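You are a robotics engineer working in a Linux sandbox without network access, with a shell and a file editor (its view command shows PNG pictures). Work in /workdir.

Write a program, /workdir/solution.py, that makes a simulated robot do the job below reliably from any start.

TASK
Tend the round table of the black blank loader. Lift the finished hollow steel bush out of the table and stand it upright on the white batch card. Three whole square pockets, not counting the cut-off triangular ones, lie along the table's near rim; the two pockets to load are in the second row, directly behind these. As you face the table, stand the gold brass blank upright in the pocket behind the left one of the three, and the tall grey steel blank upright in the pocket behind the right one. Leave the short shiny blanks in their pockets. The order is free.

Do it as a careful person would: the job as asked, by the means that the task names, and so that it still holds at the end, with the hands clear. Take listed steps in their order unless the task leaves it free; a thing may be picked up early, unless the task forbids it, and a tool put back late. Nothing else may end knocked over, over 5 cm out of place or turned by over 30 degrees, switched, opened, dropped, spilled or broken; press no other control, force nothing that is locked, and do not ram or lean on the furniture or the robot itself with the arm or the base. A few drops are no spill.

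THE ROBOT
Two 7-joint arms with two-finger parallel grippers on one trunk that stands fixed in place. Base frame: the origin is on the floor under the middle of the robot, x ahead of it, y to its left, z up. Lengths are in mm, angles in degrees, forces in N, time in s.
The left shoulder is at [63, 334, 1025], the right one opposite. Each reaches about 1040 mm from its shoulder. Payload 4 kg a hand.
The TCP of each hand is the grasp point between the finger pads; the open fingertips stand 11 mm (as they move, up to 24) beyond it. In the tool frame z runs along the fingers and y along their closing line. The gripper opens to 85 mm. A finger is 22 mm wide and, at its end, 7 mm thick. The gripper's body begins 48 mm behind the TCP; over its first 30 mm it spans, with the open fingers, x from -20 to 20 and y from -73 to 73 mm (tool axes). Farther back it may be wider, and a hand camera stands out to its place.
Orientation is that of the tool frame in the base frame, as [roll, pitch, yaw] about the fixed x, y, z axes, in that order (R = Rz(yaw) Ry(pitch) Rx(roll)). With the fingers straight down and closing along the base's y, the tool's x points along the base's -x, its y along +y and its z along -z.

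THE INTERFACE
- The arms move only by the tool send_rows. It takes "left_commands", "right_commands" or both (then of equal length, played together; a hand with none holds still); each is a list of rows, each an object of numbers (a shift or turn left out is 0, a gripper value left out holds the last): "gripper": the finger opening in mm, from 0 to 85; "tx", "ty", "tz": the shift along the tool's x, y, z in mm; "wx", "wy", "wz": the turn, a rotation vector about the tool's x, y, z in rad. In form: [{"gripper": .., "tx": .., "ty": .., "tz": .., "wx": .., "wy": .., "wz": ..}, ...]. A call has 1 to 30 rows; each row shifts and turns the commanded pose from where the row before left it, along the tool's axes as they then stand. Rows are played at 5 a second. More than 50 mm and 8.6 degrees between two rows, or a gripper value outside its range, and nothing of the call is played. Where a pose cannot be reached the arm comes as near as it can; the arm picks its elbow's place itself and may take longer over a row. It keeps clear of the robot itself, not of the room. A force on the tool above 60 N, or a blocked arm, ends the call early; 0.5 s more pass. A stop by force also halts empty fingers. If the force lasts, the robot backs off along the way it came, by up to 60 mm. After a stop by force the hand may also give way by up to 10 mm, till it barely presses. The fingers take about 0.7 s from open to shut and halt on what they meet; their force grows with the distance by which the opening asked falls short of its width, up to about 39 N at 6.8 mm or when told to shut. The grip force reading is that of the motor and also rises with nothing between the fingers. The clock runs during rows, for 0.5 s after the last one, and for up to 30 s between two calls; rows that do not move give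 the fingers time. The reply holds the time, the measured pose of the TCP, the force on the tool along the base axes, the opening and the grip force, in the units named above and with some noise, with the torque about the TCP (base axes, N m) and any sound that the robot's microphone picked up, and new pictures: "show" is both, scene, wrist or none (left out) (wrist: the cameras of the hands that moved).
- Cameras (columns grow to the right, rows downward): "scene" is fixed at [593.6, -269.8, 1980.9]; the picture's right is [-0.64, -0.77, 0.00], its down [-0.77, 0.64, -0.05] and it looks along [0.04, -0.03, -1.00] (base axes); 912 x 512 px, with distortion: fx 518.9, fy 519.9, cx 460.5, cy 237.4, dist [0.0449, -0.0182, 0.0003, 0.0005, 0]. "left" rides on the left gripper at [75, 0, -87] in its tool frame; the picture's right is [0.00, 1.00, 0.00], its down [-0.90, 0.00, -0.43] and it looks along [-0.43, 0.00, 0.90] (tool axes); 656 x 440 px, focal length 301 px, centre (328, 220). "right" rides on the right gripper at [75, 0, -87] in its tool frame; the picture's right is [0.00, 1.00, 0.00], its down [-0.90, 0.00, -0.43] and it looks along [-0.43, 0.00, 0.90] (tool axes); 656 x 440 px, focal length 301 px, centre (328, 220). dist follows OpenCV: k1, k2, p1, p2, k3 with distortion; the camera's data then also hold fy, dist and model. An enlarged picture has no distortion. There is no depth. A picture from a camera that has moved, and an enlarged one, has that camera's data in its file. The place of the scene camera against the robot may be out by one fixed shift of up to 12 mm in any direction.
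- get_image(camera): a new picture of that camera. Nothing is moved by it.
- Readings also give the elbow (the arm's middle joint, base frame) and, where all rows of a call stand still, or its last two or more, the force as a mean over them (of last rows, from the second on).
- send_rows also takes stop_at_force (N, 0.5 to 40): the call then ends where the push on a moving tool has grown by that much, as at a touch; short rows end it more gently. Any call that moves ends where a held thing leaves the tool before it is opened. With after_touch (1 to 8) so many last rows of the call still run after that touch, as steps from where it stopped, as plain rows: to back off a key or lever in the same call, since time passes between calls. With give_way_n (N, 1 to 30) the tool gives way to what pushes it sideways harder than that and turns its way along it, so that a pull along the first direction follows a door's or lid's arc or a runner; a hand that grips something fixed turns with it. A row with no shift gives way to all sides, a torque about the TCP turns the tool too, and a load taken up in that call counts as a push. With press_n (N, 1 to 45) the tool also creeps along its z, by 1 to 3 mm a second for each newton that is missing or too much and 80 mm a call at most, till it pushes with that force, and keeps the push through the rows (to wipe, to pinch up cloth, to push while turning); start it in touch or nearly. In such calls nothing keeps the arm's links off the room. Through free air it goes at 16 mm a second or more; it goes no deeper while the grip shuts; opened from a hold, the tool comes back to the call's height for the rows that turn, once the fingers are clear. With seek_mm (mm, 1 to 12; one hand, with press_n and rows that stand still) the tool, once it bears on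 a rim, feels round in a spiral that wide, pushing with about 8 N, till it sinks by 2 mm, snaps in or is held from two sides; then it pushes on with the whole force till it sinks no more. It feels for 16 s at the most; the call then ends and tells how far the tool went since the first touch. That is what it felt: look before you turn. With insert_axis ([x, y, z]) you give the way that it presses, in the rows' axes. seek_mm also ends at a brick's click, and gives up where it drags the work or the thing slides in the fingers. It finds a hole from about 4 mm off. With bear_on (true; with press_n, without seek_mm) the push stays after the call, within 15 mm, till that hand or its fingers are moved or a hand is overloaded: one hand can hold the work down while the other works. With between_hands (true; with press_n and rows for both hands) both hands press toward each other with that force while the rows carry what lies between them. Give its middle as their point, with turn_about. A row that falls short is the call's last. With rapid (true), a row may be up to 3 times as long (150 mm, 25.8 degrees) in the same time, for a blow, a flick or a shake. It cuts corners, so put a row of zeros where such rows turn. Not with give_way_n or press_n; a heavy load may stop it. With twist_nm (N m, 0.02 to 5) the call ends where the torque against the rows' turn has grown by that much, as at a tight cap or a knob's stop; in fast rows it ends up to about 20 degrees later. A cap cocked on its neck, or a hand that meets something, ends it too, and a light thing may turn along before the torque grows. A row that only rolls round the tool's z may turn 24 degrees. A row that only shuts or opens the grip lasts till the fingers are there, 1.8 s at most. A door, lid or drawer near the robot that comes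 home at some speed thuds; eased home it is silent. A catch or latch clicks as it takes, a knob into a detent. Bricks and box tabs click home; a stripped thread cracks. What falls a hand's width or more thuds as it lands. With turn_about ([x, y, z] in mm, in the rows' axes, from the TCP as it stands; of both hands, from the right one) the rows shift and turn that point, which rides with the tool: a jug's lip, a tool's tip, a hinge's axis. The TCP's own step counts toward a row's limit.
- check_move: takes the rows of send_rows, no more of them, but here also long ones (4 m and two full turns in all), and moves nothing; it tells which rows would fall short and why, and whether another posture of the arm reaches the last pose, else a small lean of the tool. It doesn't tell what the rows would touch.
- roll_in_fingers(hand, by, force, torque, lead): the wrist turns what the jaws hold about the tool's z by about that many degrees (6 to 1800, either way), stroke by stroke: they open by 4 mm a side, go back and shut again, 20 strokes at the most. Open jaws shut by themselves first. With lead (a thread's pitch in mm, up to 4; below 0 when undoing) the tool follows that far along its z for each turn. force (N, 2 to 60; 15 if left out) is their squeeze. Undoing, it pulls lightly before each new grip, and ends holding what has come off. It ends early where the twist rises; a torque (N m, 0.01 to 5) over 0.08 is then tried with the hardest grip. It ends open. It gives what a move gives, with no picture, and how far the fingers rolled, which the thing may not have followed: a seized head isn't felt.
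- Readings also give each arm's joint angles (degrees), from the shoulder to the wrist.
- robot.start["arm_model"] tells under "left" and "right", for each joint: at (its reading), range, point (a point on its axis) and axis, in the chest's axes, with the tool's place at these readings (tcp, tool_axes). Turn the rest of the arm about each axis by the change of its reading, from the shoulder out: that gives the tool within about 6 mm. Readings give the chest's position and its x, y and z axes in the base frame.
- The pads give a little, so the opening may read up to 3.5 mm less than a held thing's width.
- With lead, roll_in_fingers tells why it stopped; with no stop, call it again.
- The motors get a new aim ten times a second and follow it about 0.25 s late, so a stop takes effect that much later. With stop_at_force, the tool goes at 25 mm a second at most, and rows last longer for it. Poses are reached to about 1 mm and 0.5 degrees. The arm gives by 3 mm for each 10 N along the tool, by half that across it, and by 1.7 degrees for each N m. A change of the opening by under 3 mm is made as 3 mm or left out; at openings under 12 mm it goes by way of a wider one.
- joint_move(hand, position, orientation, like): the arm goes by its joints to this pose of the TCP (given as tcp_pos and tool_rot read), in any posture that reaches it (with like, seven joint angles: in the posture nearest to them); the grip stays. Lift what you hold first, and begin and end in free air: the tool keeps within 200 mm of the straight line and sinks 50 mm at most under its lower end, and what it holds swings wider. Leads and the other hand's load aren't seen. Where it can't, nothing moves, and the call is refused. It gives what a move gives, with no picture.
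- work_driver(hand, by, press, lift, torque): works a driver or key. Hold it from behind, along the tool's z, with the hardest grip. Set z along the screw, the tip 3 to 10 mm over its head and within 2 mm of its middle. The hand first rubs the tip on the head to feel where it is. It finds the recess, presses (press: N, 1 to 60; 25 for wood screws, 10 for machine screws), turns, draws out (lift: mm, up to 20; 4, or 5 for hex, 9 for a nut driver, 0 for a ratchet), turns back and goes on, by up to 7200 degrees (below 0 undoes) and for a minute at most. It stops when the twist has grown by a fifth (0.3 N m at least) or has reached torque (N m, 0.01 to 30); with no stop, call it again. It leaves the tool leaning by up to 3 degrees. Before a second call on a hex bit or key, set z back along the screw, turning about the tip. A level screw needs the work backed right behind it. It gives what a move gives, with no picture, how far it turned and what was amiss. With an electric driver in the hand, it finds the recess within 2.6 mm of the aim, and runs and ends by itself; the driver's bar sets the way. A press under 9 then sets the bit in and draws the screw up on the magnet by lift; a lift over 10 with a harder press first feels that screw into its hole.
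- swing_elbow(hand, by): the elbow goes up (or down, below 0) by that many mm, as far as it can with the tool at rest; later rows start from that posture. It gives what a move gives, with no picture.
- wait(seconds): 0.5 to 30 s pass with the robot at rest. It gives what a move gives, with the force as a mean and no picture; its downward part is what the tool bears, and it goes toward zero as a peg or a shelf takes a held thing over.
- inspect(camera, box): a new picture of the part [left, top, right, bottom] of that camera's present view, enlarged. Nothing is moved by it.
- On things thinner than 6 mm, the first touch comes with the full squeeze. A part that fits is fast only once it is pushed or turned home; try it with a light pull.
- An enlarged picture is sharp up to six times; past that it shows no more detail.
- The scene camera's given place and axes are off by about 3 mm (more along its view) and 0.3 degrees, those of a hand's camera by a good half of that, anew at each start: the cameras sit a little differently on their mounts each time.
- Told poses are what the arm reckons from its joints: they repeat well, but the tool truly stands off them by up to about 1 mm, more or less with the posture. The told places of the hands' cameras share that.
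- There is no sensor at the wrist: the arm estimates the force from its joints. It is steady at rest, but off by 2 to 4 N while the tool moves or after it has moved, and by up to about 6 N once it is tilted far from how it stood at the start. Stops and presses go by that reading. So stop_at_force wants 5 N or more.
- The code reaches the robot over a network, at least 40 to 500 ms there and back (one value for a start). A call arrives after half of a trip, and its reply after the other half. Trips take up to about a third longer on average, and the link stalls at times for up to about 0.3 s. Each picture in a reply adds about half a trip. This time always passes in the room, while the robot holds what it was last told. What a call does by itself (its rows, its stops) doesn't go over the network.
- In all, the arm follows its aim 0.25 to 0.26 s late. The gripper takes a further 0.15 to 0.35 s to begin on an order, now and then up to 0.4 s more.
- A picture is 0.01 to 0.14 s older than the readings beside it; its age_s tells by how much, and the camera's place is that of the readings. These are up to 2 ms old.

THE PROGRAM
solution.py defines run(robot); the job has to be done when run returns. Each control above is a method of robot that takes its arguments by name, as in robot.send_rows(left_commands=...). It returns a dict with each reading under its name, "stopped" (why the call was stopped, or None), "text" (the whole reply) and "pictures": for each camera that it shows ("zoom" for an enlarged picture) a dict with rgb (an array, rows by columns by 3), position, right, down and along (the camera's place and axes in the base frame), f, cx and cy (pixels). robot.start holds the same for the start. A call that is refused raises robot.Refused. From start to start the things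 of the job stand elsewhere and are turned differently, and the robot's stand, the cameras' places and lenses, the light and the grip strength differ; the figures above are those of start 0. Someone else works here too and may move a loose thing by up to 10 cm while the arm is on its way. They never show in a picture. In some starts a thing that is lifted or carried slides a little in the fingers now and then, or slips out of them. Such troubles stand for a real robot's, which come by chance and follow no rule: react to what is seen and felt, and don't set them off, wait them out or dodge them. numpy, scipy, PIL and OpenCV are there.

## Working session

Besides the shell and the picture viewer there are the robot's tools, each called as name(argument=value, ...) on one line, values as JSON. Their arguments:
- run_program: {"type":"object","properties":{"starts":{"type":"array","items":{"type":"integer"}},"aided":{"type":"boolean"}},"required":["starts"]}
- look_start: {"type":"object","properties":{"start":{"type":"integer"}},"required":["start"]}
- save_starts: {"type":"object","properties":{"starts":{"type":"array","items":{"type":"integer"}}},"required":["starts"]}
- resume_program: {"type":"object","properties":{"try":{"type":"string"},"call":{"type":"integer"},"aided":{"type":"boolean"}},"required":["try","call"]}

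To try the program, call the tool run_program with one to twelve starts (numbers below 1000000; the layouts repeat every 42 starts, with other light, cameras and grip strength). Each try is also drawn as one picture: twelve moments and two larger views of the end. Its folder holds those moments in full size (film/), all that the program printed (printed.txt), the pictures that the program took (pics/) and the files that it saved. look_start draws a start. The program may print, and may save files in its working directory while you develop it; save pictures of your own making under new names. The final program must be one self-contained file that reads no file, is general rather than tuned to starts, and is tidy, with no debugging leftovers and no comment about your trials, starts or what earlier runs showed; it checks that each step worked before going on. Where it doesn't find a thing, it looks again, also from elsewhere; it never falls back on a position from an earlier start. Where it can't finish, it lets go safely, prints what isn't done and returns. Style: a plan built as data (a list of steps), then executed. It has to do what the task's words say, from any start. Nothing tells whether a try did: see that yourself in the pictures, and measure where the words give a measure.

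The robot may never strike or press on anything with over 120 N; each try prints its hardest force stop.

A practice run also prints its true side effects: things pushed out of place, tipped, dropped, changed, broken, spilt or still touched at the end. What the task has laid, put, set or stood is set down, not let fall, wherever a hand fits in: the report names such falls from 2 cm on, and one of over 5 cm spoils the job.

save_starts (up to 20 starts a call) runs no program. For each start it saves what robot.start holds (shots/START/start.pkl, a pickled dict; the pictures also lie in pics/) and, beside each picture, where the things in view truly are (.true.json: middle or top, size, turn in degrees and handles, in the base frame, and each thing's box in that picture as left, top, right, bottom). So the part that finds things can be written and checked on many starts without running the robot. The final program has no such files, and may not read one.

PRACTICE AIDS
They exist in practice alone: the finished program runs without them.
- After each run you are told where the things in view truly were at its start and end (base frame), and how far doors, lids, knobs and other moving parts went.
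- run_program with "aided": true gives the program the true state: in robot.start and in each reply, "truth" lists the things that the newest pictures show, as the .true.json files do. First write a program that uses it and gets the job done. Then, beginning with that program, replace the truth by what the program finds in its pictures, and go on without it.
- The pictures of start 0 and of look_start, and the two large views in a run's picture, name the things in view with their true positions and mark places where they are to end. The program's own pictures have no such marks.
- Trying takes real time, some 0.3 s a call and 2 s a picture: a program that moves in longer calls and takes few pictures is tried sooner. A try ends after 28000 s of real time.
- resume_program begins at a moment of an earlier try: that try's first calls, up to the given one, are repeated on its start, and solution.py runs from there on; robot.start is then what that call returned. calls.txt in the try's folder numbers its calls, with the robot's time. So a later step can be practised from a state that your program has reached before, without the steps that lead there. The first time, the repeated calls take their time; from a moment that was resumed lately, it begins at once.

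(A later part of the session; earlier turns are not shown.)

```bash
cd /workdir && cat src/2_vision.py
```

```text
# ---------------------------------------------------------------- vision

class View:
    """A picture with its camera, prepared for matching outlines whatever the light."""

    def __init__(self, picture, from_base, hidden=()):
        self.position = apply(from_base, picture["position"])
        self.axes = from_base[:3, :3] @ np.stack([picture[key] for key in ("right", "down", "along")], 1)
        self.focal, self.centre = picture["f"], np.array([picture["cx"], picture["cy"]]) - 0.5
        self.colour = cv2.GaussianBlur(np.log(np.asarray(picture["rgb"], np.float32) + 20.0), (0, 0), 1.0)
        self.open = np.ones(self.colour.shape[:2], np.uint8)
        for corners in hidden:
            pixels, depth = self.project(corners)
            if depth.min() > 5.0:
                cv2.fillConvexPoly(self.open, cv2.convexHull(pixels.astype(np.int32)), 0)
        self.light = self.colour.mean(2)
        self.yellow = self.colour[..., :2].mean(2) - self.colour[..., 2]
        self.glare = self.colour[..., :2].min(2) > np.log(262.0)
        layers = np.dstack([self.light, 0.5 * self.yellow])
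        gx, gy = (cv2.Scharr(layers, cv2.CV_32F, *order) / 32.0 for order in ((1, 0), (0, 1)))
        energy = (gx * gx + gy * gy).sum(2)
        scale = cv2.dilate(energy, np.ones((5, 5))) + 12.0 * np.percentile(energy, 25) + 1e-5
        # Each edge as a vector at twice its normal's angle, so that its sign plays no part.
        self.edges = np.dstack([(gx * gx - gy * gy).sum(2), (2 * gx * gy).sum(2)]) / scale[..., None]
        self.wide_edges = 1.6 * cv2.GaussianBlur(self.edges, (0, 0), 1.8)

    def project(self, points):
        local = (points - self.position) @ self.axes
        return self.centre + self.focal * local[..., :2] / np.maximum(local[..., 2:], 1.0), local[..., 2]

    def read(self, image, points):
        """The image's values at these points, and whether they are in sight."""
        pixels, depth = self.project(points)
        cells = np.rint(np.clip(pixels, 0, np.array(self.open.shape[::-1]) - 1)).astype(int)
        inside = (np.abs(cells - pixels).max(-1) < 0.6) & (depth > 1.0)
        return image[cells[..., 1], cells[..., 0]], inside & (self.open[cells[..., 1], cells[..., 0]] > 0)

    def agreement(self, points, tangents, wide=False, offset=0.0):
        """For each point of an outline, from -1 to 1: whether an edge runs along it there."""
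        pixels = self.project(points)[0]
        along = unit(self.project(points + 0.1 * tangents)[0] - pixels)
        edge, seen = self.read(self.wide_edges, points)
        if not wide:
            cells = [pixels[..., 1] + offset * along[..., 0], pixels[..., 0] - offset * along[..., 1]]
            edge = np.stack([map_coordinates(self.edges[..., k], cells, order=1) for k in (0, 1)], -1)
        aligned = (edge[..., 0] * (along[..., 1] ** 2 - along[..., 0] ** 2)
                   - edge[..., 1] * 2 * along[..., 0] * along[..., 1])
        return aligned * seen, np.linalg.norm(edge, axis=-1), seen

    def match(self, points, tangents, weights, wide=False):
        """A smooth score to fit outlines by."""
        return (self.agreement(points, tangents, wide)[0] * weights).sum(-1) / np.sum(weights, -1)

    def support(self, points, tangents, weights):
        """A strict score to believe outlines by: the share in sight that has a well-aligned edge."""
        found = False
        for offset in (-1.5, -0.5, 0.5, 1.5):
            aligned, strength, seen = self.agreement(points, tangents, offset=offset)
            found = found | ((aligned > 0.2) & (aligned > 0.9 * strength))
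        return (found * weights).sum(-1) / np.maximum((seen * weights).sum(-1), 0.75 * np.sum(weights, -1))


def in_batches(score, guesses):
    return np.concatenate([score(guesses[i:i + 1000]) for i in range(0, len(guesses), 1000)])


def peaks(guesses, scores, spacing, count):
    """The best guesses, each at least the spacing from the better ones."""
    chosen = []
    while len(chosen) < count and len(guesses):
        chosen.append(guesses[np.argmax(scores)])
        distinct = (np.abs(guesses - chosen[-1]) > spacing).any(1)
        guesses, scores = guesses[distinct], scores[distinct]
    return chosen


def climb(score, guess, steps):
    """Pattern search for the nearest summit of a score; a step of 0 keeps that parameter."""
    moves = lattice(*[(0.0, -step, step) if step else (0.0,) for step in steps])
    size = 1.0
    for _ in range(40):
        scores = score(guess + size * moves)
        best = np.argmax(scores)
        guess = guess + size * moves[best]
        size *= 0.5 if best == 0 else 1.0
        if size < 0.1:
            break
    return scores[best], guess


def best_of(results):
    return max(results, key=lambda result: result[0], default=(0.0, None))


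def table_outline():
    """Points and tangents of the near rim and of the pockets that it leaves whole or cuts off."""
    marks = []
    for row, column, side, shift in product(range(-1, 2), range(-3, 4), (-POCKET_HALF, POCKET_HALF), (-16, 0, 16)):
        marks.append((row * PITCH + side, column * PITCH + shift, PLATE_TOP, 0, 1, 0))
        marks.append((row * PITCH + shift, column * PITCH + side, PLATE_TOP, 1, 0, 0))
    marks = [mark for mark in marks if rim_distance(np.array(mark)) < RIM_INNER - 3]
    for arc in np.radians(np.linspace(-36, 36, 110)):
        marks.append((RIM_CENTRE - RIM_OUTER * np.cos(arc), RIM_OUTER * np.sin(arc), PLATE_TOP,
                      np.sin(arc), np.cos(arc), 0))
    marks = np.array(marks)
    return apply(TABLE, marks[:, :3]), apply(TABLE, marks[:, 3:])


def turned_about_z(points, degrees):
    """The points once for each of the angles."""
    cos, sin = np.cos(np.radians(degrees))[:, None], np.sin(np.radians(degrees))[:, None]
    x, y, z = points.T
    return np.stack([cos * x - sin * y, sin * x + cos * y, z + 0 * cos], -1)


def find_loader(view, guess=None):
    """Score and (x, y, yaw) of the loader in a base-frame view; the rim tells the pockets apart."""
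    points, tangents = table_outline()

    def score(places, wide=False, every=1):
        origins = np.c_[places[:, :2], np.full(len(places), POCKET_HEIGHT)]
        return view.match(origins[:, None] + turned_about_z(points[::every], places[:, 2]),
                          turned_about_z(tangents[::every], places[:, 2]), np.ones(len(points[::every])), wide)

    guesses = [guess]
    if guess is None:
        x, y = view.position[:2]
        places = lattice(x + np.arange(150, 520, 7), y + np.arange(-280, 281, 7), np.arange(-12, 13, 2))
        guesses = peaks(places, in_batches(lambda batch: score(batch, True, 3), places), (30, 30, 5), 8)
    guesses = [climb(lambda batch: score(batch, True), place, (3, 3, 1))[1] for place in guesses]
    return best_of(climb(score, place, (1, 1, 0.2)) for place in guesses)


def part_outline(part, middles, axes, eye):
    """Points, tangents and weights of the edges that the eye sees of a part in each of these poses."""
    height = np.sum((eye - middles) * axes, -1, keepdims=True)
    outward = eye - middles - height * axes
    toward, across = unit(outward)[:, None], np.cross(axes, unit(outward))[:, None]
    limb = np.arccos(np.minimum(part.radius / np.maximum(np.linalg.norm(outward, axis=-1), 1e-6), 1.0))[:, None]
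    middles, axes, half = middles[:, None], axes[:, None], part.height / 2
    pieces = []

    def ring(radius, level, count, near_side, weight):
        arcs = np.linspace(-np.pi, np.pi, count, endpoint=False)
        cos, sin = np.cos(arcs)[:, None], np.sin(arcs)[:, None]
        seen = (height * np.sign(level) > half) | (near_side & (np.abs(arcs) < limb))
        pieces.append((middles + level * axes + radius * (cos * toward + sin * across),
                       cos * across - sin * toward, weight * seen))

    ring(part.radius - CHAMFER, half, 32, True, 0.8)
    ring(part.radius, half - CHAMFER, 16, True, 0.6)
    ring(part.flange - CHAMFER / 2, CHAMFER / 2 - half, 32, True, np.where(height < -half, 1.0, 0.6))
    if part.bore:
        ring(part.bore, half, 20, False, 1.0)
        ring(part.bore, -half, 20, False, 1.0)
    side_on = np.linalg.norm(outward, axis=-1) / np.linalg.norm(eye - middles[:, 0], axis=-1)
    levels = np.linspace(-0.8 * half, 0.8 * half, 8)[:, None]
    for sign in (-1, 1):
        points = middles + levels * axes + part.radius * (np.cos(limb)[..., None] * toward
                                                          + sign * np.sin(limb)[..., None] * across)
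        weight = side_on[:, None] * (limb > 0) * np.full(len(levels), 0.4 * part.height / part.radius)
        pieces.append((points, np.broadcast_to(axes, points.shape), weight))
    return [np.concatenate(piece, 1) for piece in zip(*pieces)]


def has_colour(view, part, middles, axes):
    """How much of a part in each of these poses has the part's hue; glare may be of any hue."""
    points = middles[:, None] + axes[:, None] * part.height * np.array([-0.3, 0.0, 0.25, 0.5])[:, None]
    yellow, seen = view.read(view.yellow, points)
    fits = np.maximum((yellow > 0.25) == part.gold, 0.6 * view.read(view.glare, points)[0])
    return (fits * seen).sum(1) / np.maximum(seen.sum(1), 1)


def part_score(view, part, middles, axes, wide=False):
    outline = part_outline(part, middles, axes, view.position)
    return view.match(*outline, wide) * np.minimum(1.0, 1.5 * has_colour(view, part, middles, axes))


def part_support(view, part, middles, axes):
    outline = part_outline(part, middles, axes, view.position)
    return view.support(*outline) * np.minimum(1.0, 1.5 * has_colour(view, part, middles, axes))


Rest = namedtuple("Rest", "surface lying")
SURFACES = {"ledge": frame((0, 0, LEDGE_TOP)), "pocket": TABLE, "plate": TABLE @ frame((0, 0, PLATE_TOP))}
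UPRIGHT = tuple(Rest(surface, False) for surface in SURFACES)
FALLEN = (Rest("ledge", True), Rest("plate", True))


def resting(part, rest, places):
    """Middles and axes of a part that rests in this way at these (x, y, heading) of the surface."""
    surface, heading = SURFACES[rest.surface], np.radians(places[:, 2])
    axes = np.c_[np.cos(heading), np.sin(heading), 0 * heading] if rest.lying else np.tile(UP, (len(places), 1))
    level = (part.radius + part.flange) / 2 if rest.lying else part.height / 2
    return apply(surface, np.c_[places[:, :2], np.full(len(places), level)]), axes @ surface[:3, :3].T


def can_rest(part, rest, places):
    if rest.surface == "ledge":
        between_posts = (places[:, 1] < POSTS[0][1]) & (places[:, 1] > POSTS[1][1])
        return ((places[:, 0] > LEDGE_FRONT) & (places[:, 1] > LEDGE_RIGHT) & (places[:, 1] < LEDGE_LEFT)
                & (guard_distance(places) > np.where(between_posts, GUARD_RADIUS - 80, GUARD_RADIUS + 10)))
    if rest.surface == "plate":
        over_pocket = np.abs(off_grid(places[:, :2])).max(1) < POCKET_HALF - 4
        return (rim_distance(places) < RIM_OUTER) & (rest.lying | ~over_pocket | (rim_distance(places) > RIM_INNER))
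    return ((np.abs(off_grid(places[:, :2])).max(1) < POCKET_HALF - part.radius + 5)
            & (rim_distance(places) < RIM_INNER - part.radius + 5))


def find_part(view, part, rests, near, reach):
    """Scores and poses of the best matches for a part within reach of a point."""
    results = []
    step = np.clip(np.linalg.norm(view.position - near) * 2.4 / view.focal, 1.2, 4.0)
    for rest in rests:
        def score(places, wide=False, rest=rest):
            return part_score(view, part, *resting(part, rest, places), wide)

        x, y, _ = apply(inverse(SURFACES[rest.surface]), near)
        pace = step * (1.4 if rest.lying else 1.0)
        places = lattice(np.arange(max(x - reach, LEDGE_FRONT), min(x + reach, 1.5 * PITCH), pace),
                         np.arange(y - reach, y + reach, pace), [0.0])
        places = places[can_rest(part, rest, places)]
        places = places[has_colour(view, part, *resting(part, rest, places)) > 0.2]
        if rest.lying:
            headings = np.arange(0, 360 if part.bore else 180, 10)
            places = (places[:, None] + lattice([0], [0], headings)).reshape(-1, 3)
        if not len(places):
            continue
        for place in peaks(places, in_batches(lambda batch: score(batch, True), places), (6, 6, 25), 5):
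            value, place = climb(score, place, (pace / 2, pace / 2, 4 * rest.lying))
            middles, axes = resting(part, rest, place[None])
            value = (value + 2 * part_support(view, part, middles, axes)[0]) / 3
            results.append((value, standing(middles[0] - axes[0] * part.height / 2, axes[0])))
    return results


def find_held(view, part, held, can_swing=True):
    """Score and pose of a part that was last at the given pose, in a tool-frame view.

    Between flat pads it slides along its axis most readily; it may also shift, and swing about the closing line.
    """
    closing = np.array([0.0, 1.0, 0.0])
    top, at_pads = apply(held, (0, 0, part.height)), inverse(held)[2, 3]
    sight = unit(top - view.position)
    ways = np.array([sight, np.cross(sight, closing), closing])
    usual = part_outline(part, middle_of(part, held)[None], held[None, :3, 2], view.position)[2].sum()

    def poses(moves):
        """A move is the top's shift along the three ways, and a swing about the top."""
        axes = turn("y", moves[:, 3:]) @ held[:3, 2]
        return top + moves[:, :3] @ ways - axes * part.height / 2, axes

    def score(moves, wide=False):
        middles, axes = poses(moves)
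        points, tangents, weights = part_outline(part, middles, axes, view.position)
        slip = apply(inverse(held), middles + axes * (at_pads - part.height / 2)) - (0, 0, at_pads)
        doubt = np.tanh(np.abs(np.c_[slip, moves[:, 3]]) / 4.0) @ (0.04, 0.04, 0.03, 0.08)
        return (view.match(points, tangents, weights, wide) - 0.1) * weights.sum(1) / usual - doubt

    reach = (np.arange(-12, part.height * 0.7, 2.0), np.arange(-16, 17.0), [0]) if can_swing else (
        np.arange(-6, 7.0, 1.5), np.arange(-8, 8.1, 0.7), np.arange(-4.2, 4.3, 0.7))
    shifts = lattice(*reach) @ np.array([-held[:3, 2], held[:3, 0], closing]) @ np.linalg.inv(ways)
    moves = np.c_[shifts, np.zeros(len(shifts))]
    guesses = [np.zeros(4)] + peaks(moves, in_batches(lambda batch: score(batch, True), moves), (3, 2, 2, 1), 5)
    for guess in guesses[1:3] if can_swing else ():
        swings = guess + lattice([0], [0], [0], np.arange(-60, 61, 2))
        guesses += peaks(swings, score(swings, True), (1, 1, 1, 8), 2)
    _, move = best_of(climb(score, guess, (2.0, 0.5, 0.4, 2.0 * can_swing)) for guess in guesses)
    middles, axes = poses(move[None])
    return (view.support(*part_outline(part, middles, axes, view.position))[0],
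            frame(middles[0] - axes[0] * part.height / 2, turn("y", move[3]) @ held[:3, :3]))


def find_card(view):
    """Score and pose of the white card, from the step in brightness along its border."""
    marks = [(x, side * CARD_HALF[1], 0, 0, side, 0) for x in np.linspace(-58, 58, 12) for side in (-1, 1)]
    marks += [(side * CARD_HALF[0], y, 0, side, 0, 0) for y in np.linspace(-33, 33, 8) for side in (-1, 1)]
    border, outward = np.split(np.array(marks, float), 2, axis=1)
    level = LEDGE_TOP + CARD_THICKNESS

    def score(places, width):
        origins = np.c_[places[:, :2], np.full(len(places), level)][:, None]
        inner, inner_seen = view.read(view.light, origins + turned_about_z(border - width * outward, places[:, 2]))
        outer, outer_seen = view.read(view.light, origins + turned_about_z(border + width * outward, places[:, 2]))
        return (np.tanh((inner - outer) / 0.4) * (inner_seen & outer_seen)).mean(1)

    spots = lattice(np.arange(LEDGE_FRONT + 10, 100, 6), np.arange(LEDGE_RIGHT, LEDGE_LEFT, 6), [level])
    spots = spots[can_rest(BUSH, UPRIGHT[0], spots)]
    light, seen = view.read(view.light, spots[:, None] + lattice((-25, 0, 25), (-25, 0, 25), [0]))
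    if not seen.any():
        return 0.0, None
    spots = spots[((light > np.median(light[seen]) + 0.35) & seen).sum(1) >= 3]
    places = (spots[:, None] * (1, 1, 0) + lattice([0], [0], np.arange(0, 180, 9))).reshape(-1, 3)
    if not len(places):
        return 0.0, None
    guesses = peaks(places, in_batches(lambda batch: score(batch, 7), places), (20, 20, 20), 4)
    value, place = best_of(climb(lambda batch: (score(batch, 2) + score(batch, 5)) / 2, guess, (3, 3, 3))
                           for guess in guesses)
    return value, frame((place[0], place[1], level), turn("z", place[2]))
```

```bash
cd /workdir && cat src/3_plan.py
```

```text
# ---------------------------------------------------------------- planning

SHOULDERS = {"left": (60.0, 333.0, 1025.0), "right": (60.0, -333.0, 1025.0)}
UPPER_ARM, FOREARM, WRIST_TO_TCP = 421.0, 314.0, 310.0
LEAST_SPAN, MOST_SPAN = 256.0, 650.0    # from shoulder to wrist
LANE = -203.0           # parts travel along this line of the ledge
HOVER = 10.0            # this high over it
SKIM = PLATE_TOP + 8    # and this high over the pockets' floor
CLEARANCE = 2.0         # least room round the hand
RUN_IN = 42.0           # how far the open hand goes straight along its fingers
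SPINS = np.arange(-180.0, 180.0, 5.0)

# A stage is a straight stretch of a part's way; it ends with a look at the part in the fingers.
Stage = namedtuple("Stage", "poses pace touch")
Transfer = namedtuple("Transfer", "cost held stages reach")
# How an arm reaches out: with its wrist bent "up" from the forearm or "down".
Reach = namedtuple("Reach", "side shoulder wrist")


def tool_pose(position, heading, lean):
    """Fingers down, then leaned forward toward the heading, with the camera on top."""
    return frame(position, turn("z", heading) @ turn("y", -lean) @ np.diag([1.0, -1.0, -1.0]))


def opening(part):
    return 2 * part.radius + 20.0


def hand_boxes(gap):
    """The hand as boxes in the tool frame: ranges of x, y and z, and how finely to sample them."""
    tip = np.sqrt(57.2 ** 2 - (gap / 2 - 5.2) ** 2) - 32.3
    finger = [(11, 0, 8, 0, 16, 8), (11, 0, 15, 16, 38, 11), (19, 2, 32, 38, 72, 13)]
    boxes = [((-half, half), (side * (gap / 2 + inner), side * (gap / 2 + outer)), (tip - back, tip - front), grain)
             for side in (-1, 1) for half, inner, outer, front, back, grain in finger]
    return boxes + [((-20, 20), (-70, 70), (-100, -48), 14), ((-38, 38), (-22, 22), (-200, -85), 26),
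                    ((-22, 22), (-38, 38), (-200, -85), 26), ((-60, -38), (-22, 22), (-122, -80), 15),
                    ((60, 98), (-23, 23), (-118, -78), 24), ((38, 78), (-46, 46), (-180, -125), 30),
                    ((-45, 45), (-45, 45), (-355, -200), 32)]


@lru_cache(None)
def hand_points(gap):
    return np.concatenate([lattice(*[np.linspace(a, b, int(np.ceil(abs(b - a) / grain)) + 1) for a, b in spans])
                           for *spans, grain in hand_boxes(gap)])


def distance_to_part(points, part, pose, radius):
    local = apply(inverse(pose), points)
    return np.maximum(np.hypot(local[..., 0], local[..., 1]) - radius,
                      np.abs(local[..., 2] - part.height / 2) - part.height / 2)


def room_at(points, others):
    """Room from points to the loader and to other parts, with allowances for all but the flat faces."""
    x, y, z = np.moveaxis(points, -1, 0)
    table = on_table(points)
    from_pin = off_grid(table[..., :2] + PITCH / 2)
    has_pin = (table[..., 0] > -PITCH) & (rim_distance(table[..., :2] - from_pin) < RIM_OUTER - 18)
    pin = np.maximum(table[..., 2] - PIN_TOP, np.hypot(from_pin[..., 0], from_pin[..., 1]) - PIN_RADIUS - 3) - 1
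    rooms = [np.maximum(z - LEDGE_TOP, LEDGE_FRONT - 5 - x),
             np.maximum(table[..., 2] - PLATE_TOP, rim_distance(table) - RIM_OUTER - 5),
             np.where(has_pin, pin, np.inf),
             np.where((y > POSTS[0][1]) | (y < POSTS[1][1]), GUARD_RADIUS, np.inf)]
    rooms[-1] = np.abs(guard_distance(points) - rooms[-1]) - 14
    rooms += [np.hypot(x - post_x, y - post_y) - POST_RADIUS - 10 for post_x, post_y in POSTS]
    rooms += [distance_to_part(points, part, pose, part.flange) - 5 for part, pose in others.items()]
    return np.minimum.reduce(rooms)


def hand_room(tools, gap, others):
    tools = np.asarray(tools)
    points = hand_points(round(gap)) @ tools[:, :3, :3].transpose(0, 2, 1) + tools[:, None, :3, 3]
    return room_at(points, others).min(1)


def forearms(tools, shoulder):
    """With the elbow at its highest: the wrists, the forearms' directions, and the level normals to their left."""
    wrists = tools[:, :3, 3] - WRIST_TO_TCP * tools[:, :3, 2]
    span, out = np.linalg.norm(wrists - shoulder, axis=1, keepdims=True), unit(wrists - shoulder)
    left = unit(np.cross(UP, out))
    drop = np.arccos(np.clip((FOREARM ** 2 + span ** 2 - UPPER_ARM ** 2) / (2 * FOREARM * span), -1, 1))
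    return wrists, out * np.cos(drop) - np.cross(out, left) * np.sin(drop), left


def strain(tools, reach):
    """How near each tool pose takes the arm to its joints' limits or to a straight wrist; infinite beyond them."""
    def bearing(vectors, zero, quarter):
        return np.degrees(np.arctan2(np.sum(vectors * quarter, 1), np.sum(vectors * zero, 1)))

    wrists, forearm, left = forearms(tools, reach.shoulder)
    span, pointing = np.linalg.norm(wrists - reach.shoulder, axis=1), tools[:, :3, 2]
    hinge = unit(np.cross(forearm, pointing)) * (1 if reach.wrist == "down" else -1)
    bend, twist = angle_between(forearm, pointing), bearing(hinge, left, np.cross(forearm, left))
    roll = (bearing(-tools[:, :3, 1], hinge, np.cross(pointing, hinge)) + twist + 180) % 360 - 180 - twist
    cost = (np.exp((300 - span) / 20) + np.exp((span - 620) / 25) + np.exp((bend - 95) / 8) + np.exp((15 - bend) / 8)
            + (twist / 120) ** 4 + (roll / 130) ** 4 + np.sum(pointing * left, 1) ** 2 / 2)
    possible = ((span > LEAST_SPAN) & (span < MOST_SPAN) & (bend > 6) & (bend < 108) & (np.abs(twist) < 160)
                & (np.abs(roll) < 162) & (wrists[:, 0] > reach.shoulder[0] + 100))
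    return np.where(possible, cost, np.inf)


def backed_off(tool, distance):
    return tool @ frame((0, 0, -distance))


def stand_off(tool):
    """Where the hand looks from before and after a grasp; its fingers are higher than any part there."""
    return frame((0, 0, 35)) @ backed_off(tool, 75)


def over_table(pose):
    table = on_table(pose[:3, 3])
    return rim_distance(table) < RIM_OUTER + 10 and table[2] > -10


def in_pocket(pose):
    return over_table(pose) and on_table(pose[:3, 3])[2] < PLATE_TOP - 4


def has_fallen(pose):
    return angle_between(pose[:3, 2], TABLE_UP if over_table(pose) else UP) > 20


def middle_of(part, pose):
    return apply(pose, (0, 0, part.height / 2))


def off_card(card, point):
    return np.max(np.abs(apply(inverse(card), point)[:2]) - CARD_HALF)


def off_pocket(column, point):
    return np.max(np.abs(on_table(point)[:2] - (0, column))) - POCKET_HALF


def table_pose(uphill, left, height):
    return TABLE @ frame((uphill, left, height))


def track(part, column):
    """Poses from high over the lane to a column's second pocket.

    The part crosses the rim upright, then keeps low over the bar to the column's left and rounds the pin there.
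    """
    bar, berth = column + PITCH / 2, PIN_RADIUS + part.flange + 8
    edge = RIM_CENTRE - np.sqrt(RIM_OUTER ** 2 - bar ** 2)
    x, _, z = table_pose(edge + 8, bar, PLATE_TOP)[:3, 3] + (0, 0, part.flange * np.tan(np.radians(SLOPE)) + 7)
    bend = [(-PITCH / 2 - berth * np.cos(arc), bar - berth * np.sin(arc)) for arc in np.linspace(0, np.pi / 2, 5)]
    spots = [(edge + 24, bar)] + bend + [(-PITCH / 4, column), (0, column)]
    return [frame((LANE, bar, z)), frame((x, bar, z))] + [table_pose(*spot, SKIM) for spot in spots]


def in_pairs(poses):
    return [Stage(poses[first:first + 2], 9, None) for first in range(0, len(poses), 2)]


def way_up(part, start):
    """Stages that free a part from where it rests, and turn it upright if it lies."""
    if has_fallen(start):
        middle = middle_of(part, start)
        to_foot = frame((0, 0, -part.height / 2))
        aside = np.array([0 if over_table(start) else min(0, LANE - 15 - middle[0]), 0, 8])
        raised = frame(middle + aside + (0, 0, part.height / 2 + (17 if over_table(start) else -3)), start[:3, :3])
        return [Stage([frame((0, 0, 8)) @ start, frame(aside) @ start, raised @ to_foot], 8, None),
                Stage([pose @ to_foot for pose in between(raised, frame(raised[:3, 3]), 20, 8)], 15, None)]
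    foot = on_table(start[:3, 3])
    if not in_pocket(start):
        return [Stage([table_pose(*foot[:2], max(foot[2], SKIM))], 6, None)] if over_table(start) else []
    centre = foot[:2] - off_grid(foot[:2])
    centre[0] += max(0.0, rim_distance(centre) + POCKET_HALF - RIM_INNER) / 2
    # A flange may reach under the plate, so the part goes to the pocket's middle first.
    return [Stage([table_pose(*foot[:2], 2), table_pose(*centre, 3)], 3, None),
            Stage([table_pose(*centre, SKIM)], 5, 14)]


def way_along_ledge(part, start, end, others, card):
    """Stages along the lane: low over the ledge, and over anything in the way."""
    corners = [start, end]
    sense = np.sign(end[1] - start[1])
    slants = [abs(point[0] - LANE) for point in corners]
    if abs(end[1] - start[1]) > sum(slants):
        corners[1:1] = [(LANE, start[1] + sense * slants[0]), (LANE, end[1] - sense * slants[1])]
    corners = np.array(corners)
    run = np.r_[0, np.cumsum(np.linalg.norm(np.diff(corners, axis=0), axis=1))]
    marks = np.linspace(0, run[-1], int(np.ceil(run[-1] / 7.5)) + 1)
    spots = np.c_[np.interp(marks, run, corners[:, 0]), np.interp(marks, run, corners[:, 1]),
                  np.full(len(marks), LEDGE_TOP + HOVER)]
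    for other, pose in others.items():
        middle = middle_of(other, pose)
        extent = other.height / 2 if has_fallen(pose) else other.flange
        distance = np.linalg.norm(spots[:, :2] - middle[:2], axis=1)
        close = distance < min(extent + part.flange + 20, distance[0] - 2, distance[-1] - 2)
        if close.any() and not over_table(pose):
            close = np.convolve(close, np.ones(7))[3:-3] > 0
            spots[close, 2] = np.maximum(spots[close, 2], 2 * middle[2] - LEDGE_TOP + 15)
    # A part that slides down would drag the card along, so stages are short there and do not end over its edge.
    overlap = part.flange - np.array([off_card(card, spot) for spot in spots])
    length = np.cumsum(np.where(overlap > -4, 3, 1))
    stages, last = [Stage([frame(spots[0])], 16, None)], 0
    while last < len(spots) - 1:
        stops = np.flatnonzero(length <= length[last] + 12)[last + 1:]
        stop = max(stops, key=lambda index: (not -4 < overlap[index] < 12, index))
        stages.append(Stage([frame(spot) for spot in spots[stop:last:-2][::-1]], 18, None))
        last = stop
    return stages


def way(part, start, goal, others, card):
    """The stages from where a part is to just over its goal."""
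    def column_of(pose):
        return PITCH * np.round((pose[1, 3] - PITCH / 4) / PITCH)

    stages = way_up(part, start)
    here = stages[-1].poses[-1] if stages else start
    if over_table(here):
        poses = track(part, column_of(here))
        nearest = np.argmin([np.linalg.norm((pose - here)[:3, 3]) for pose in poses])
        if over_table(goal) and column_of(goal) == column_of(here):
            return stages + in_pairs(poses[nearest:])
        here = poses[0]
        stages += in_pairs(poses[nearest:0:-1]) + [Stage([here, frame((*here[:2, 3], LEDGE_TOP + 20))], 18, None)]
    if not over_table(goal):
        return stages + way_along_ledge(part, here[:2, 3], goal[:2, 3], others, card)
    top, *poses = track(part, column_of(goal))
    return (stages + way_along_ledge(part, here[:2, 3], top[:2, 3], others, card) + [Stage([top], 20, None)]
            + in_pairs(poses))


def choose_spins(part, held, start, stages, goal, reach, others, holding=None):
    """Turn each pose of a way about the part's axis so that the hand is clear and the arm at ease."""
    dense, last = [], start
    for stage in stages:
        dense.append([])
        for pose in stage.poses:
            dense[-1] += between(last, pose, 45, 15)
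            last = pose
    poses = [start] + sum(dense, []) + [goal]
    spins = np.array([frame(axes=turn("z", spin)) for spin in SPINS])
    change = np.abs((SPINS[:, None] - SPINS + 180) % 360 - 180)
    totals, sources = np.zeros(len(SPINS)), []
    for index, pose in enumerate(poses):
        at_rest = index == len(poses) - 1 or (index == 0 and holding is None)
        most = 0 if index in (0, len(poses) - 1) or (index == 1 and holding is None) else 20
        options = totals + np.where(change <= most, (change / 12) ** 2, np.inf)
        sources.append(options.argmin(1))
        tools = pose @ spins @ inverse(held)
        totals = options.min(1) + (2 * strain(tools, reach) + strain(stand_off(tools), reach)
                                   if at_rest else strain(tools, reach) * 10 / len(poses))
        if index == 0 and holding is not None:
            totals += (angle_between(tools[:, :3, 1], holding[:3, 1]) / 6) ** 2
            continue
        live = np.flatnonzero(totals < totals.min() + 25)
        if not len(live):
            return None
        room = np.full(len(SPINS), -1.0)
        if at_rest:
            run_in = [backed_off(tools[live], back) for back in (0, 12, 25, RUN_IN)] + [stand_off(tools[live])]
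            room[live] = np.min([hand_room(stop, opening(part), others) for stop in run_in], 0)
        else:
            room[live] = hand_room(tools[live], 2 * part.radius, others)
        totals += np.where(room >= CLEARANCE, 2 * np.exp(-np.abs(room) / 5), np.inf)
    if not np.isfinite(totals.min()):
        return None
    chosen = [totals.argmin()]
    for source in sources[:0:-1]:
        chosen.append(source[chosen[-1]])
    spun = iter([pose @ spins[index] for pose, index in zip(poses, chosen[::-1])])
    first = Stage([next(spun)], 5, None)
    middle = [stage._replace(poses=[next(spun) for _ in group]) for stage, group in zip(stages, dense)]
    return Transfer(totals.min(), held, [first] + middle + [Stage([next(spun)], 3, None)], reach)


def grips(part, start, goal):
    """Groups of ways to hold a part, the surest first: as deep as the fingertips' room allows.

    The fingers lean from the part's axis with the camera on top; at a lean below 0 it is underneath.
    """
    def held(lean, height, set_back):
        return inverse(tool_pose((-set_back * np.sign(lean), 0, height), 0, lean))

    def tip_depth(lean):
        return 24 * abs(np.cos(np.radians(lean))) + 11 * abs(np.sin(np.radians(lean)))

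    if has_fallen(start):
        for room, leans in product((5, 9), ((75, -60, 60, -45), (88, -75, 45, -30))):
            yield [held(lean, part.height * (1 - abs(lean) / 200), tip_depth(90 - lean) + room - part.radius)
                   for lean in leans]
        return
    floor = PLATE_TOP if in_pocket(start) or in_pocket(goal) else part.height / 8
    for leans, extra in (((56, 63), 3), ((35, 48, 60), 7), ((15, 30, 45, 60), 15)):
        heights = [floor + extra + tip_depth(lean) for lean in leans]
        yield [held(lean, height, 6) for lean, height in zip(leans, heights) if height < part.height + 12]


def plan_transfer(part, start, goal, shoulder, side, others, card):
    """The best grip and way to bring a part to its goal with one hand, or None."""
    starts = [start]
    if has_fallen(start) and not part.bore:
        starts.append(standing(apply(start, (0, 0, part.height)), -start[:3, 2]))
    for rank, group in enumerate(grips(part, start, goal)):
        wrists = ("up", "down") if rank or has_fallen(start) else ("up",)
        plans = [choose_spins(part, held, pose, way(part, pose, goal, others, card), goal,
                              Reach(side, shoulder, wrist), others)
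                 for pose, held, wrist in product(starts, group, wrists)]
        if any(plans):
            best = min(filter(None, plans), key=lambda plan: plan.cost)
            return best._replace(cost=best.cost + 5 * rank)
    return None


def free_way(start, end, gap, shoulder, others):
    """Poses by which an empty hand gets from start to end with the most room, also from its own shoulder."""
    def raised(pose, x, z):
        return frame((min(pose[0, 3], x), pose[1, 3], max(pose[2, 3], z)), pose[:3, :3])

    def room(corners):
        poses = np.array([pose for a, b in zip([start] + corners, corners) for pose in between(a, b, 20, 8)])
        from_ends = np.min([np.linalg.norm((poses - stop)[:, :3, 3], axis=1) for stop in (start, end)], 0)
        span = np.linalg.norm(forearms(poses, shoulder)[0] - shoulder, axis=1)
        return min(0.0, np.min(hand_room(poses, gap, others) - np.minimum(0.3 * from_ends, 25)),
                   (span.min() - LEAST_SPAN) / 3)

    ways = [[end]] + [[raised(start, x, z), raised(end, x, z), end] for z in (40, 110) for x in (0, -240, -310)]
    ways.append([raised(start, 500, 110), raised(start, -310, 110), raised(end, -310, 110), raised(end, 500, 110), end])
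    return max(ways, key=room)
```

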